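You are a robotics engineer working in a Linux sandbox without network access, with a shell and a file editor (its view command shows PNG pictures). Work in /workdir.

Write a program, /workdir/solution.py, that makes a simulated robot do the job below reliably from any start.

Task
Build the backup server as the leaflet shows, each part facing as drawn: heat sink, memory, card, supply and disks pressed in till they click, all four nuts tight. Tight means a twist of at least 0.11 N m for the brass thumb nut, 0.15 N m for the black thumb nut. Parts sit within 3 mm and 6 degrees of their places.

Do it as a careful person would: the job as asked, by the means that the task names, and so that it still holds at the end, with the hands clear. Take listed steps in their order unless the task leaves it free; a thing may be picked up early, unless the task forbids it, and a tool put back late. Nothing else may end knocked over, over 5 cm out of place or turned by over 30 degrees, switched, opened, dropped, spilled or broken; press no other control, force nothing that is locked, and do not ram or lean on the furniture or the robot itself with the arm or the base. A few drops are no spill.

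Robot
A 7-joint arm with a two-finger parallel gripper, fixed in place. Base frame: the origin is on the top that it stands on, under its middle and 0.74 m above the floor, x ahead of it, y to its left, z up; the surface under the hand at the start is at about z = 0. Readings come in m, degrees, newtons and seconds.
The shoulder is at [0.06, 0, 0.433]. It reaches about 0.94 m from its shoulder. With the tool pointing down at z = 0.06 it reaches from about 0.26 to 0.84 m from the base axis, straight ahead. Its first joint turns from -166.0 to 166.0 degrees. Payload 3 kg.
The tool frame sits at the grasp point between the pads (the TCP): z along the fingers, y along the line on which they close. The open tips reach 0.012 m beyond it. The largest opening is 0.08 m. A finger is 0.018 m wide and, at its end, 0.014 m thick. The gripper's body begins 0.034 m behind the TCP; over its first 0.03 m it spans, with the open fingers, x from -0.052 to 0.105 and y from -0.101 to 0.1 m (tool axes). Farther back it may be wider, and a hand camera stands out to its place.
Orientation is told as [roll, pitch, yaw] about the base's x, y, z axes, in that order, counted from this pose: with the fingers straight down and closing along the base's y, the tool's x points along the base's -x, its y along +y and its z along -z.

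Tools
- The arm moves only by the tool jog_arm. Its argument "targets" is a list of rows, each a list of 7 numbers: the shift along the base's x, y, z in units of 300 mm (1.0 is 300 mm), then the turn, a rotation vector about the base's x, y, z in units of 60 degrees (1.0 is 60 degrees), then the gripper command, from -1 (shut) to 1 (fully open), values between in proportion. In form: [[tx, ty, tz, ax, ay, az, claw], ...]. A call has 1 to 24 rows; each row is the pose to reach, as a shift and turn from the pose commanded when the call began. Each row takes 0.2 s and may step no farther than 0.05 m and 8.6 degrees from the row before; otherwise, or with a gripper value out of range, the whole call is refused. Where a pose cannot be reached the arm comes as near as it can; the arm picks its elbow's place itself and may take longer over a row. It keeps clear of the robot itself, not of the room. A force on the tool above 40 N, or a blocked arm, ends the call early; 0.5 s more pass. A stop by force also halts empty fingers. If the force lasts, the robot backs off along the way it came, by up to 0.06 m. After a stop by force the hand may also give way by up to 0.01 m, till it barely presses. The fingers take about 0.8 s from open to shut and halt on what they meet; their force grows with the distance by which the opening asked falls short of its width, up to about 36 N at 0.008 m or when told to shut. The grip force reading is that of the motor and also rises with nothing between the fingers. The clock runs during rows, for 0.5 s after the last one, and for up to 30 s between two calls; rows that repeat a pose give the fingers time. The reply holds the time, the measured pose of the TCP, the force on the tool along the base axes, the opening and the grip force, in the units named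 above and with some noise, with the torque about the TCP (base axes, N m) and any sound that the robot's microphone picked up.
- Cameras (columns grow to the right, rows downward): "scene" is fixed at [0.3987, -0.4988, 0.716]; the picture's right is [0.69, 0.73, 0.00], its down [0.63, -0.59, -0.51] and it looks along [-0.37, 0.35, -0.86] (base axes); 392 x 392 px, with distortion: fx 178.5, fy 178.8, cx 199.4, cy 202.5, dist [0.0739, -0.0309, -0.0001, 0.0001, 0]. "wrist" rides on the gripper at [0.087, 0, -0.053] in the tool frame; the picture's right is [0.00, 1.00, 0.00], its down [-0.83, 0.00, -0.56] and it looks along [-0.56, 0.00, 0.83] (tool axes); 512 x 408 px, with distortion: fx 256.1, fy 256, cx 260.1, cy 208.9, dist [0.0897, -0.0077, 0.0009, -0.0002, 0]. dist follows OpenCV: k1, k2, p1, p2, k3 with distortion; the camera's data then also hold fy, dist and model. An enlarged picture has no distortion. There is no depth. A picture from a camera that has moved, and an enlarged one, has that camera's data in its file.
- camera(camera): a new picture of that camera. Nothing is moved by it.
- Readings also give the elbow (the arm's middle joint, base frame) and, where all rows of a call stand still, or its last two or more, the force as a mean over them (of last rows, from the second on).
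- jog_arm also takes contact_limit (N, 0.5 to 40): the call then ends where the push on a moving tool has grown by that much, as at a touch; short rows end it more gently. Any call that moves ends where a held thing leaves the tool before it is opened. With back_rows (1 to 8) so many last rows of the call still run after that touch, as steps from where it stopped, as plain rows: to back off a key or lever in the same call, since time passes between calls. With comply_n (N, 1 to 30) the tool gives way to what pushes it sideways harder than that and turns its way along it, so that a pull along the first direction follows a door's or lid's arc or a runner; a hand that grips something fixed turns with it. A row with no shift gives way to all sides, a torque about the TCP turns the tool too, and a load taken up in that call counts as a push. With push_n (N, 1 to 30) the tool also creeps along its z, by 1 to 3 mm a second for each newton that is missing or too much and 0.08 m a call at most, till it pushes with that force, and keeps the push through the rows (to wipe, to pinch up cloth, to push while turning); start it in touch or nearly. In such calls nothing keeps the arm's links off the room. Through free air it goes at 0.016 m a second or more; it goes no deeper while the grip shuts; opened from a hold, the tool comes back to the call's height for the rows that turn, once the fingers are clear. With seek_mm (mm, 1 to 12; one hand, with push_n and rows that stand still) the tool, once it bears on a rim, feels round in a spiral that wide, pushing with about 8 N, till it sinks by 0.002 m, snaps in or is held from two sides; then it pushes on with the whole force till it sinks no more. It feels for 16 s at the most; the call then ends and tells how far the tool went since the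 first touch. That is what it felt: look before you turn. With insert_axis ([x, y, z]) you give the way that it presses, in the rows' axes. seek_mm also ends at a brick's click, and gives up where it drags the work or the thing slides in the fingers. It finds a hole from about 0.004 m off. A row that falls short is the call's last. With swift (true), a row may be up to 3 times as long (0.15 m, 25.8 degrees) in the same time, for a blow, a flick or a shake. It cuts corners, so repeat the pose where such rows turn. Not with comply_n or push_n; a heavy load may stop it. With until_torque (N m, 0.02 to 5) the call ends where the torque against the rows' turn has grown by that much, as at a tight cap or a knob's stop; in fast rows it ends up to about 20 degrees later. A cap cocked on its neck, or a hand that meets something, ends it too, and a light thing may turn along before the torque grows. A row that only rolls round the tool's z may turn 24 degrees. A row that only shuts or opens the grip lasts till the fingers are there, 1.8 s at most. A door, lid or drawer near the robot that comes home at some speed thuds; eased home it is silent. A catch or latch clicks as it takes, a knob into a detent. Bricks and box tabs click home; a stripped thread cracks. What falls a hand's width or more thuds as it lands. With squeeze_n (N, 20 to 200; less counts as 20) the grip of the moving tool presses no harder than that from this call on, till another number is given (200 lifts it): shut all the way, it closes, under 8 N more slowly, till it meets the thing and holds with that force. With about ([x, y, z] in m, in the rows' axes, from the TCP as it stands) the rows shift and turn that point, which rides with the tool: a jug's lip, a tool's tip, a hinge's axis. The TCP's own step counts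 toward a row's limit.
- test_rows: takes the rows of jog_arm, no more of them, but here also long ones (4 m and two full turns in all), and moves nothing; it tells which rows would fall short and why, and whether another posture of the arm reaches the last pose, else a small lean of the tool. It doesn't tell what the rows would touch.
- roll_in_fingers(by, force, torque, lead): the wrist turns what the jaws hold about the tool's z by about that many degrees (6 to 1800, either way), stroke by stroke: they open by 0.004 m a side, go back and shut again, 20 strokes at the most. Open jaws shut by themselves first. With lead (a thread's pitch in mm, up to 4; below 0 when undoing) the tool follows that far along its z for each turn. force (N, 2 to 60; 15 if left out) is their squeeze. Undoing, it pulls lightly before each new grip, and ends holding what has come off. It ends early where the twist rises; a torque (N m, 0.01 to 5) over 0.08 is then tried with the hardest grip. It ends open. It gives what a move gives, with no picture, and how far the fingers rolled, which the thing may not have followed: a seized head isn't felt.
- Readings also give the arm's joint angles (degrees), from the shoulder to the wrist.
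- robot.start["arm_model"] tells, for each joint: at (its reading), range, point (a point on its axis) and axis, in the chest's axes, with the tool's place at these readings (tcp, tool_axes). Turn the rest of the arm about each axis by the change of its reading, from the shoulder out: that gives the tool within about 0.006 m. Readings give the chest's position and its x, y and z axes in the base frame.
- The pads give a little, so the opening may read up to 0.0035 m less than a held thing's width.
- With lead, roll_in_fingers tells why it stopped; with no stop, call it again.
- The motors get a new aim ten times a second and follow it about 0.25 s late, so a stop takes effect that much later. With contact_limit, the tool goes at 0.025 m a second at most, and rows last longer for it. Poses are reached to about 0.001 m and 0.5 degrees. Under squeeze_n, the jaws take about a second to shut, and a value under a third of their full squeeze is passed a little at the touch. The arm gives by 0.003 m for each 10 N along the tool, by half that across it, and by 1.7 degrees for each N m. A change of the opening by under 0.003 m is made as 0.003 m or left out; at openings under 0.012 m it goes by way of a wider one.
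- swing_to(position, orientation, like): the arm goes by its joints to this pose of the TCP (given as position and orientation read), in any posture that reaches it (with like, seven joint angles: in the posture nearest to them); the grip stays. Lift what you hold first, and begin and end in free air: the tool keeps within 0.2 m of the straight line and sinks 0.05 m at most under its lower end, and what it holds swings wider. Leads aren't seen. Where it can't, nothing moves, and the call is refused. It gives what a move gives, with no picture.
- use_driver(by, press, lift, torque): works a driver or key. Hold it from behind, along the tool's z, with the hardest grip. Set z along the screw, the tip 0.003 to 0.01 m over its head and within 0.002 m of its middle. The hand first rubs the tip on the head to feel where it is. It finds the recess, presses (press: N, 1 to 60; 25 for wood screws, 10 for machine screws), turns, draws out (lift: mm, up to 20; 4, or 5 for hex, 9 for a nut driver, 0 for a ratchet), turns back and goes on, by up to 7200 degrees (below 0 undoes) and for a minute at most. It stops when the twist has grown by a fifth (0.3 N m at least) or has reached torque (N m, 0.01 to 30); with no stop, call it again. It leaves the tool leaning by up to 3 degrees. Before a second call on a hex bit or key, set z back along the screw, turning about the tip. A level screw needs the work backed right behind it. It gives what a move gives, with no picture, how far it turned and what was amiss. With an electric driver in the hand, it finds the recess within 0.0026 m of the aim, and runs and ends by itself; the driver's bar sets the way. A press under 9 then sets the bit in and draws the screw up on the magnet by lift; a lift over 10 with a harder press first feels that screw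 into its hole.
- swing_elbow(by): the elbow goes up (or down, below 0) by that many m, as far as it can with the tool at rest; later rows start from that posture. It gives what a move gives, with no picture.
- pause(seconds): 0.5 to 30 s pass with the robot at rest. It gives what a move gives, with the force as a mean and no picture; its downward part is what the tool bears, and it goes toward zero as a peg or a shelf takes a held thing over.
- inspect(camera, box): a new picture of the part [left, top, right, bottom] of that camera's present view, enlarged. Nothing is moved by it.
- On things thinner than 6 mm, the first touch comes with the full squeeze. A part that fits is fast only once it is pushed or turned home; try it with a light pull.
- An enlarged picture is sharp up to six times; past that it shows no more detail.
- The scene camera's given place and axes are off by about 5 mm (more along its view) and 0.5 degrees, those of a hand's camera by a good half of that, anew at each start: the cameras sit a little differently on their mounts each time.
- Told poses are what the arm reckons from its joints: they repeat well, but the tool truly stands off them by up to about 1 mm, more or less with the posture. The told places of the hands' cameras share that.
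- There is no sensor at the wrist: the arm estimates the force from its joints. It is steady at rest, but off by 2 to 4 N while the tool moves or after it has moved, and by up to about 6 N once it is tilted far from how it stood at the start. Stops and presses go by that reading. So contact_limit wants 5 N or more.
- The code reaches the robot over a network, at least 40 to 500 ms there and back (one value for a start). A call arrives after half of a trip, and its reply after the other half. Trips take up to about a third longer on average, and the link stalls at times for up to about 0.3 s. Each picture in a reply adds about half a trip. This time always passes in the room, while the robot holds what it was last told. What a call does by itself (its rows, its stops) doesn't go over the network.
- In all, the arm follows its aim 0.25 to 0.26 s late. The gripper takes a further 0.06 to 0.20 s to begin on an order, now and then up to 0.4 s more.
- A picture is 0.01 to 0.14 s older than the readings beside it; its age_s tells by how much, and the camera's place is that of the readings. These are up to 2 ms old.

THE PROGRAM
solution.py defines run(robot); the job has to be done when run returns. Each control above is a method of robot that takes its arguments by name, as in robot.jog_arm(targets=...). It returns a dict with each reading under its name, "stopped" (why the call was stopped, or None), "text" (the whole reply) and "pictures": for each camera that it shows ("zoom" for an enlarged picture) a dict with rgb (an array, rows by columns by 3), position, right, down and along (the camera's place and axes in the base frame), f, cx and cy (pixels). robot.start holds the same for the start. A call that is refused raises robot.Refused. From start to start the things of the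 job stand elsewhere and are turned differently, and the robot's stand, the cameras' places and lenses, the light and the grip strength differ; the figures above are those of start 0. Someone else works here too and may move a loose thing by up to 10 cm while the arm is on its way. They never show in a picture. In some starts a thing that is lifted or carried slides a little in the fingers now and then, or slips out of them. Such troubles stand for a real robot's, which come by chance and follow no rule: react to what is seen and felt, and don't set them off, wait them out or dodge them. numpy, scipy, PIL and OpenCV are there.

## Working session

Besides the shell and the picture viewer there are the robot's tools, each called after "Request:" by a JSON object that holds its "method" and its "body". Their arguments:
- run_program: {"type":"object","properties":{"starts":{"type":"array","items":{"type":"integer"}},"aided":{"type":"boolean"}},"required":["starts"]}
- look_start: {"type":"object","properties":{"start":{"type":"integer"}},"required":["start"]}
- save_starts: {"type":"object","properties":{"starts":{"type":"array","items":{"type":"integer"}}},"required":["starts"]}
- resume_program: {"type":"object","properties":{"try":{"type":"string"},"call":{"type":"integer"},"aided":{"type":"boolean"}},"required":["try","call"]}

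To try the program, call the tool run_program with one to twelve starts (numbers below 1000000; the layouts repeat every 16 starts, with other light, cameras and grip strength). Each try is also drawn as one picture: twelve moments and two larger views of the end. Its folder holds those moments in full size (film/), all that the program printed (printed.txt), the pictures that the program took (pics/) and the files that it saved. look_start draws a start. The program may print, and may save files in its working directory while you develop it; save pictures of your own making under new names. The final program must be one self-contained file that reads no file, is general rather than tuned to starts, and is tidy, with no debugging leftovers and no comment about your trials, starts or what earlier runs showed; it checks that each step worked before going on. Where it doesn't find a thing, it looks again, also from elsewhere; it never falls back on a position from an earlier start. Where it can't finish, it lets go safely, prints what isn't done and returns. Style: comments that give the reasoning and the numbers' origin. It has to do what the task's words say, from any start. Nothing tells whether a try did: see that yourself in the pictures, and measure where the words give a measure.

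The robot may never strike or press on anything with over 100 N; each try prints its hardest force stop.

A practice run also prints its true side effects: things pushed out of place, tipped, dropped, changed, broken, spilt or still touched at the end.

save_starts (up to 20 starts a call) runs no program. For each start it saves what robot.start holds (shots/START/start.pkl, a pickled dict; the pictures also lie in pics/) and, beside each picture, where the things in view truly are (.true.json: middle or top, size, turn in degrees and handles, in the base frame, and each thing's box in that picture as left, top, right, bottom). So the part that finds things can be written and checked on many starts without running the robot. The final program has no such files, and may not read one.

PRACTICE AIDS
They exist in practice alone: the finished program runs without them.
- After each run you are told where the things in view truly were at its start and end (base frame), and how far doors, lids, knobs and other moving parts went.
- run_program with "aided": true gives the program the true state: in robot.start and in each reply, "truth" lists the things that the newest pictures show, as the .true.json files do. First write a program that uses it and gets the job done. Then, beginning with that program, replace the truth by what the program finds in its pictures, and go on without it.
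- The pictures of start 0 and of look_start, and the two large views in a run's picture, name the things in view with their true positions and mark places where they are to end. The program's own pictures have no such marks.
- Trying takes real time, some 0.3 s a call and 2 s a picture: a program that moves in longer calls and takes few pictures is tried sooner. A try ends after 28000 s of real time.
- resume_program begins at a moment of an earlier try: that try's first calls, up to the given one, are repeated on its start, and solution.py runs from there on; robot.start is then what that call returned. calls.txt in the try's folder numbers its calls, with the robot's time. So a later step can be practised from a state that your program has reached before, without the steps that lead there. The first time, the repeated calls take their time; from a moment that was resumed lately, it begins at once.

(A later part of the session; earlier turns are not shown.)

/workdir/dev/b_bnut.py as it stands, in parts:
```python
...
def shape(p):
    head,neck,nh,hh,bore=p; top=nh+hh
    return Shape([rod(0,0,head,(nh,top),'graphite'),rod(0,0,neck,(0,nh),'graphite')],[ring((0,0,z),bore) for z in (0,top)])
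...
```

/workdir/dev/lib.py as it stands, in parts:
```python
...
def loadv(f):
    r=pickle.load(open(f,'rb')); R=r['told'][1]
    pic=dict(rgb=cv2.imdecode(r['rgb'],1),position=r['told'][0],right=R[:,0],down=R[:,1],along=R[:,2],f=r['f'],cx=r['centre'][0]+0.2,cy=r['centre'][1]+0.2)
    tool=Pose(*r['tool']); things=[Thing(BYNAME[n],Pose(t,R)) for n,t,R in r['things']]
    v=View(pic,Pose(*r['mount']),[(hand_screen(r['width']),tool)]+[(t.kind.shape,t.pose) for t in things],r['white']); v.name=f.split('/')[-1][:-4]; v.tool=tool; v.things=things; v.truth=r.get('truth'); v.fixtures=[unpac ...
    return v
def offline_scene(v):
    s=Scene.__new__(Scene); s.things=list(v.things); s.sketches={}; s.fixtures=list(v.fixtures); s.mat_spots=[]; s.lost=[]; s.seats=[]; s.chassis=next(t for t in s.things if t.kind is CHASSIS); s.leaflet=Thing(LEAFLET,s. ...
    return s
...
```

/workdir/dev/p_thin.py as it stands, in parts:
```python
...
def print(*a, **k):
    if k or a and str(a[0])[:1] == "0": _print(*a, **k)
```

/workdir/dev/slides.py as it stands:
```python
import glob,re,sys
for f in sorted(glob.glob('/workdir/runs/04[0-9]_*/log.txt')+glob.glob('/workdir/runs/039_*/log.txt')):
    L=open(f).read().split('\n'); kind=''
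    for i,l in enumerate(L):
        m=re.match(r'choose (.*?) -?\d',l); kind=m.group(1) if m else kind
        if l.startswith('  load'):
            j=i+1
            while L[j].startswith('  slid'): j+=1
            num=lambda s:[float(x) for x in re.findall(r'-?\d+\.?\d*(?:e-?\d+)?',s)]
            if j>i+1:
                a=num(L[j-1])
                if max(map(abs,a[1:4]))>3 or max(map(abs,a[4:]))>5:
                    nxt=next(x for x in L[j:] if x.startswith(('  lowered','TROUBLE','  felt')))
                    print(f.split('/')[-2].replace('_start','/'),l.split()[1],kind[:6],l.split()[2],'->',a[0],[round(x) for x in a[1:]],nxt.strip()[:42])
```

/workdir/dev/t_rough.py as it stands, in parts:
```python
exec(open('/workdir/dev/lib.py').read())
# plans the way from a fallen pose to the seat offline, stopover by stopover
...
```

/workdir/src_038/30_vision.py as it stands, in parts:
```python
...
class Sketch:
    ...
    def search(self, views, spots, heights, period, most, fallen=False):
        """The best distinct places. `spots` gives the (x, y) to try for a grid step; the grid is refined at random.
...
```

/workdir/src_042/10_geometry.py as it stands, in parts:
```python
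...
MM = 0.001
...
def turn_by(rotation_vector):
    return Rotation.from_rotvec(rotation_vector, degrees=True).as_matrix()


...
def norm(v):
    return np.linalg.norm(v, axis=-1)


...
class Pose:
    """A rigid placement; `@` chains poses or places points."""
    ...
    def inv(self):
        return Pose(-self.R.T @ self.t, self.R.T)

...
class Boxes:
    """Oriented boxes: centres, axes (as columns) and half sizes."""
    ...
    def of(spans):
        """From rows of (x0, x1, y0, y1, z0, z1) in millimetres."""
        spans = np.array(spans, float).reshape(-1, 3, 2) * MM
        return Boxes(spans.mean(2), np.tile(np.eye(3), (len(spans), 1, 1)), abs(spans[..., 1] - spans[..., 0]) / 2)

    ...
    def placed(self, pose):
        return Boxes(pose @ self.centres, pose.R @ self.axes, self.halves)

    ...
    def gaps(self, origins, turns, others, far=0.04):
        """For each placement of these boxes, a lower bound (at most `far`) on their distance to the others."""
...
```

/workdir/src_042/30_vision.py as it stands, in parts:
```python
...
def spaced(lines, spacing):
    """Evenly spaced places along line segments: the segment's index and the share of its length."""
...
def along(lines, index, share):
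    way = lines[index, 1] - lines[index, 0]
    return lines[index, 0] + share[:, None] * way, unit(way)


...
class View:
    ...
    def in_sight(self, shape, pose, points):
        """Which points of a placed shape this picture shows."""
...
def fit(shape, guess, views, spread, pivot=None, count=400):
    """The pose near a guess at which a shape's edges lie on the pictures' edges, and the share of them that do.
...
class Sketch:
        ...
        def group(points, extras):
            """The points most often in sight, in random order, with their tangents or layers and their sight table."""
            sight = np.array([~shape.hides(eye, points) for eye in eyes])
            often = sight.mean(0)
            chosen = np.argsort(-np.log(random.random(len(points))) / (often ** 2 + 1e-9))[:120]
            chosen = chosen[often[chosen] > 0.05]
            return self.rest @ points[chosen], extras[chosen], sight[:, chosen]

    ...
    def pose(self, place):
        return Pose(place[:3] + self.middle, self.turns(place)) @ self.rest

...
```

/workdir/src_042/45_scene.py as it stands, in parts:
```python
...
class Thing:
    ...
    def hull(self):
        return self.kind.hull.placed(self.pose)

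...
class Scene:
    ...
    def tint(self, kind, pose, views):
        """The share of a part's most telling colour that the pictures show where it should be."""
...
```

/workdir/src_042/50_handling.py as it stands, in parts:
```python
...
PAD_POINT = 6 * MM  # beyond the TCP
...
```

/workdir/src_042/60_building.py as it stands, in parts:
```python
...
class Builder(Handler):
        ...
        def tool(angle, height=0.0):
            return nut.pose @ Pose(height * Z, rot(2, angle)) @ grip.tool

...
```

```bash
cd /workdir && grep -n "TROUBLE\|^STEP" runs/042_start71/log.txt | sed -n '20,40p' | cut -c1-120; c=$(grep "TROUBLE.*slipped" runs/042_start71/log.txt | sed -n 3p | cut -d' ' -f2); grep -v test_rows runs/042_start71/trace.txt | awk -v c=$c '$1>=c-14 && $1<=c+5' | sed 's/ T \[[^]]*\]//; s/roll: \[[^]]*\]//; s/mean force[^/]*//; s/stops so far.*//; s/q \[[^]]*\]//' | cut -c1-220; n=$(grep -n "TROUBLE $c " runs/042_start71/log.txt | cut -d: -f1); sed -n "$((n-7)),$((n+22))p" runs/042_start71/log.txt | grep -v "settle\|examine\|edges\|check \|^swing" | cut -c1-130
```

```text
854:STEP 10 fan
868:STEP 11 blue disk
888:STEP 12 orange disk
905:STEP 13 blue disk
922:STEP 14 blue disk
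934:TROUBLE 2089 the part slipped out of the fingers
1000:TROUBLE 2276 the arm stopped on its way: out of reach
1029:TROUBLE 2527 the blue disk has slid in the fingers
1070:STEP 15 orange disk
1087:STEP 16 blue disk
1095:TROUBLE 2741 the part slipped out of the fingers
1111:TROUBLE 2814 the blue disk had to be taken out of a tight spot
1145:STEP 17 clamp bar
1160:STEP 18 black thumb nut
1208:TROUBLE 3071 the arm stopped in a stroke: stopped in row 11: the force on the tool passed its limit at 43 N (the re
1224:STEP 19 black thumb nut
2076 swing_to 0 {} t 3668.1 [ 451.6 -312.   215.8] [-3.9, -17.6, 3.4] F [0.7, -1.3, 1.2] w 0.0699 39.4  | 
2077 swing_to 0 {} t 3669.7 [ 465.3 -299.2  255.3] [-13.8, -24.6, 6.1] F [0.9, -2.2, 0.3] w 0.0699 40.3  | 
2078 swing_to 0 {} t 3671.3 [ 432.7 -267.7  278.6] [-22.3, -20.3, 7.0] F [1.2, -0.9, 1.1] w 0.0699 39.8  | 
2079 swing_to 0 {} t 3672.9 [ 376.9 -208.4  285.3] [-23.5, -8.2, 6.5] F [0.8, -1.8, -0.2] w 0.0699 40.2  | 
2080 swing_to 0 {} t 3674.5 [331.6 -66.6 244. ] [-11.3, -0.5, 7.1] F [2.1, -3.2, 1.1] w 0.0699 39.7  | 
2081 swing_to 0 {} t 3675.9 [291.5   8.7 232. ] [-5.3, 4.1, 7.6] F [1.4, -2.0, -0.7] w 0.0699 40.2  | 
2082 swing_to 0 {} t 3677.8 [310.9 -94.2 188.9] [0.1, 0.2, 0.2] F [1.2, -2.3, 0.9] w 0.0699 40.0  | 
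2084 jog_arm 2 {} t 3679.1 [291.8 -87.7 189.3] [0.1, 0.2, 0.1] F [1.9, -2.4, -0.5] w 0.0699 40.0  |  / 
2085 jog_arm 5 {'contact_limit': 7} t 3681.5 [292.1 -88.  168.9] [0.1, 0.2, 0.1] F [0.3, -1.9, 0.4] w 0.0699 40.6  |  / 
2086 v448
2087 v449
2088 jog_arm 3 {} t 3683.7 [291.6 -88.5 160.6] [0.6, 0.4, 0.1] F [2.0, -2.8, 0.4] w 0.0699 40.1  |  / 
2089 jog_arm 17 {'contact_limit': 7} t 3686.9 [292.6 -93.6 120.6] [0.0, 0.3, -0.2] F [3.2, -10.4, 3.8] w 0.03 39.9  |  / heard: snap / 
2090 jog_arm 2 {} t 3687.9 [292.5 -92.6 120.4] [-0.1, 0.1, -0.1] F [-0.3, -16.8, 1.8] w 0.03 40.0  | /  / 
2091 jog_arm 24 {'contact_limit': 7} t 3688.7 [292.4 -92.5 120.4] [-0.1, 0.1, 0.0] F [-0.9, -12.6, 2.7] w 0.03 40.0  |  / 
2092 jog_arm 2 {} t 3690.8 [292.4 -92.6 120.4] [0.0, 0.2, 0.0] F [0.6, -0.7, 1.9] w 0.0451 0.1  | /  / 
2093 jog_arm 5 {} t 3692.5 [291.4 -91.2 140.5] [0.3, 0.3, 0.0] F [1.4, -2.0, 0.2] w 0.0451 0.0  |  / 
2094 jog_arm 3 {} t 3693.7 [291.5 -90.5 170.6] [0.3, 0.3, 0.0] F [1.0, -2.6, 1.8] w 0.0451 0.0  |  / 
  gripped 69.90 [ 0.12 -0.67  0.09]
  load v448 0.62 [ 0.26 -0.    0.33] [ 0.18 -0.06 -0.31]
  depth -0.16 0.46
  base v449 0.52 0.52 [-0.26 -0.14 -0.2 ] [ 0.14 -0.02 -0.09]
TROUBLE 2089 the part slipped out of the fingers
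  closer v450 2 0.67 0.00 [292. -74.  68.] -90 0
  closer v450 2 0.64 0.00 [291. -76.  70.] -90 1
  closer v450 2 0.68 0.00 [292. -74.  70.] -90 1
  closer v452 2 0.23 0.19 [284. -82. 145.] -88 165
  closer v452 2 0.67 0.00 [292. -74.  69.] -90 0
  closer v452 2 0.66 0.00 [292. -74.  68.] -90 0
```

```bash
cd /workdir && export OPENBLAS_NUM_THREADS=1; grep "review" runs/042_start71/log.txt | cut -c1-100 | tail -9; grep -h "review" runs/042_*/log.txt | awk '{for(i=1;i<=NF;i++) if($i ~ /^v[0-9]+$/) print $(i+1), $2}' | sort -n | head -8 | tr '\n' ';'; python3 dev/slides.py > /tmp/slides.txt; cat > dev/t_slid.py <<'E'
exec(open('/workdir/dev/lib.py').read())
import re
BETWEEN=Boxes.of([(-9,9,-1,1,-9,12)])
def length(v,shape,pose):
    points=along(shape.lines,*spaced(shape.lines,norm(shape.lines[:,1]-shape.lines[:,0]).sum()/300))[0]
    return v.in_sight(shape,pose,points).sum()
for l in open('/tmp/slides.txt'):
    run,n=l.split()[:2]; d=eval(re.search(r'\[.*?\]',l).group(0))
    v=loadv(f'/workdir/runs/{run.replace("/","_start")}/{n}.pkl'); s=offline_scene(v)
    t=min(s.things[1:],key=lambda t:norm(t.middle-v.tool.t)+(0 if t.kind.name[:5].strip()==l.split()[2][:5] else 1)); v.screens=[x for x in v.screens if x[1] is not t.pose]; k=t.kind
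    pads=t.pose.inv@v.tool@Pose(PAD_POINT*Z); out=[]
    for g in (t.pose,t.pose@Pose(np.array(d[:3])*MM,turn_by(np.array(d[3:],float)))):
        p,sh=fit(k.shape,g,[v],(0.7,0.7,0.5,0.7,0.8,1.1),pads); tint=min(1,0.3+1.2*s.tint(k,p,[v]))
        out.append('%.2f t%.2f L%d bite%.1f'%(sh,tint,length(v,k.shape,p),-BETWEEN.gaps(v.tool.t[None],v.tool.R[None],k.hull.placed(p))[0]/MM))
    print(run,n,k.name[:6],d,*out,sep=' | ')
E
python3 dev/t_slid.py
```

```text
  review black thumb nut v565 0.66 [ 0.41  0.56 -1.62]
  review mainboard v567 0.48 [-0.61 -0.15 -0.49]
  review brass thumb nut v568 0.59 [ 0.8  -0.28  0.92]
  review brass thumb nut v569 0.57 [0.33 0.45 1.03]
  review heat sink v571 0.63 [-0.41 -0.02  0.17]
  review memory module v572 0.62 [-0.87  0.09  0.29]
  review memory module v573 0.62 [-0.52  0.19 -0.17]
  review card v574 0.60 [-0.66 -0.09  0.59]
  review power supply v575 0.87 [0.07 0.37 0.16]
0.35 mainboard;0.48 mainboard;0.49 blue;0.49 blue;0.50 mainboard;0.51 blue;0.52 mainboard;0.52 orange;039/18 | v238 | power  | [-1, -1, -5, 0, 0, 0] | 0.48 t1.00 L154 bite14.3 | 0.75 t1.00 L195 bite7.7
039/20 | v105 | proces | [1, 0, 2, -5, -1, -2] | 0.28 t1.00 L109 bite4.9 | 0.71 t1.00 L115 bite6.6
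039/20 | v115 | heat s | [0, 0, -5, 1, 0, 0] | 0.57 t1.00 L97 bite11.6 | 0.86 t1.00 L97 bite7.1
039/20 | v139 | fan | [0, 0, -7, 0, 0, 0] | 0.41 t1.00 L58 bite7.5 | 0.81 t1.00 L56 bite7.6
039/20 | v172 | orange | [-1, 0, -5, 0, 0, 0] | 0.61 t0.73 L119 bite14.8 | 0.78 t1.00 L131 bite11.7
039/22 | v132 | fan | [0, 0, -4, 0, 0, 0] | 0.39 t1.00 L57 bite8.3 | 0.78 t1.00 L57 bite8.5
039/23 | v162 | fan | [-13, 1, -7, 0, 1, 0] | 0.20 t0.35 L103 bite19.1 | 0.83 t1.00 L121 bite5.7
039/23 | v294 | orange | [-6, -1, 8, -1, 4, 0] | 0.49 t1.00 L93 bite14.4 | 0.75 t1.00 L89 bite15.0
039/23 | v306 | blue d | [-4, -1, 9, -1, 2, 1] | 0.56 t1.00 L92 bite13.5 | 0.79 t1.00 L86 bite14.5
039/23 | v310 | blue d | [-4, 6, 6, 4, 2, 0] | 0.43 t1.00 L138 bite14.9 | 0.76 t1.00 L127 bite15.6
039/25 | v043 | mainbo | [0, -1, -4, -4, 0, 0] | 0.37 t1.00 L157 bite6.6 | 0.70 t1.00 L161 bite3.6
039/25 | v109 | heat s | [0, -1, -2, -7, 0, -1] | 0.63 t0.94 L95 bite18.7 | 0.75 t1.00 L94 bite16.5
039/25 | v111 | heat s | [0, -8, -5, -18, -1, 0] | 0.60 t1.00 L94 bite17.5 | 0.72 t1.00 L112 bite12.3
039/25 | v227 | blue d | [0, 17, 1, 10, 0, 1] | 0.51 t1.00 L85 bite15.2 | 0.79 t1.00 L85 bite14.7
039/25 | v229 | blue d | [0, 36, 8, 23, 0, 1] | 0.21 t1.00 L89 bite13.3 | 0.82 t1.00 L78 bite17.1
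039/25 | v231 | blue d | [0, 13, 0, 8, 0, 0] | 0.54 t0.89 L78 bite16.1 | 0.79 t0.91 L72 bite17.1
039/25 | v233 | blue d | [0, 35, 6, 21, 0, 0] | 0.52 t0.91 L72 bite18.3 | 0.77 t0.99 L74 bite15.3
040/37 | v072 | brass  | [-13, 3, -4, 0, 0, -11] | 0.25 t1.00 L125 bite3.1 | 0.68 t1.00 L68 bite-1.7
040/40 | v087 | memory | [1, 0, -6, 0, 0, 0] | 0.27 t0.66 L125 bite10.1 | 0.58 t1.00 L129 bite9.2
040/41 | v083 | proces | [-1, -1, -8, 0, -25, 0] | 0.71 t0.66 L110 bite4.1 | 0.71 t0.98 L129 bite0.0
040/41 | v085 | proces | [5, 0, 8, 0, 25, 1] | 0.52 t1.00 L129 bite0.7 | 0.68 t1.00 L110 bite4.3
040/41 | v087 | proces | [1, -1, -9, 0, 26, 0] | 0.68 t0.74 L109 bite4.0 | 0.75 t1.00 L125 bite-0.3
040/46 | v081 | brass  | [-4, 0, 0, 0, 0, -20] | 0.50 t0.49 L128 bite2.4 | 0.77 t1.00 L141 bite2.5
041/48 | v063 | mainbo | [-1, 0, -4, 0, 5, 0] | 0.31 t0.89 L170 bite11.6 | 0.60 t0.97 L183 bite11.5
041/48 | v156 | memory | [1, -9, 3, -22, -1, 4] | 0.37 t1.00 L130 bite2.4 | 0.50 t1.00 L128 bite1.7
041/53 | v074 | mainbo | [1, 0, -5, 0, 0, 0] | 0.35 t0.88 L170 bite11.5 | 0.61 t0.95 L175 bite11.4
041/53 | v154 | card | [1, -6, -2, -6, 0, 0] | 0.52 t1.00 L128 bite7.4 | 0.65 t1.00 L133 bite7.5
041/54 | v088 | proces | [0, -6, -22, -2, -1, 0] | 0.25 t1.00 L109 bite5.0 | 0.56 t0.92 L150 bite-18.0
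042/66 | v113 | fan | [1, 0, -6, 0, 0, 0] | 0.48 t1.00 L59 bite8.2 | 0.59 t1.00 L56 bite8.2
042/71 | v237 | proces | [2, 0, -5, 0, -21, 1] | 0.57 t1.00 L112 bite5.0 | 0.66 t1.00 L124 bite1.3
042/71 | v239 | proces | [-8, 0, -15, 0, -7, 0] | 0.48 t1.00 L123 bite1.1 | 0.65 t1.00 L120 bite-11.8
042/71 | v479 | blue d | [0, 13, 1, 8, 0, 0] | 0.53 t1.00 L87 bite15.2 | 0.68 t1.00 L82 bite14.5
042/71 | v481 | blue d | [0, 41, 9, 26, 0, 1] | 0.24 t0.94 L86 bite16.0 | 0.72 t1.00 L104 bite15.9
042/71 | v483 | blue d | [0, 13, 1, 8, 0, -1] | 0.40 t1.00 L78 bite15.3 | 0.63 t1.00 L76 bite15.9
042/71 | v485 | blue d | [-1, 36, 8, 23, 1, 1] | 0.42 t0.97 L73 bite18.1 | 0.61 t1.00 L79 bite16.2
042/71 | v523 | blue d | [-1, -1, 3, -2, 0, 0] | 0.58 t1.00 L114 bite9.2 | 0.62 t1.00 L114 bite8.0
042/73 | v046 | mainbo | [1, -1, -4, -4, 0, 0] | 0.36 t1.00 L156 bite6.1 | 0.72 t1.00 L156 bite3.4
042/73 | v097 | proces | [-1, 1, -10, 0, -28, 0] | 0.72 t0.63 L111 bite3.9 | 0.74 t1.00 L102 bite-0.6
042/73 | v101 | proces | [0, 1, -9, 0, -27, 0] | 0.70 t0.75 L112 bite4.0 | 0.76 t0.91 L128 bite-0.8
042/73 | v105 | proces | [-1, 1, -9, 1, -27, -1] | 0.71 t0.64 L111 bite4.1 | 0.75 t0.93 L125 bite-0.1
042/73 | v146 | proces | [1, 0, 3, 5, -1, 0] | 0.58 t1.00 L113 bite6.0 | 0.72 t1.00 L111 bite6.9
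042/75 | v210 | black  | [1, 0, 0, 0, -7, 0] | 0.39 t1.00 L150 bite11.7 | 0.66 t1.00 L148 bite11.6
```

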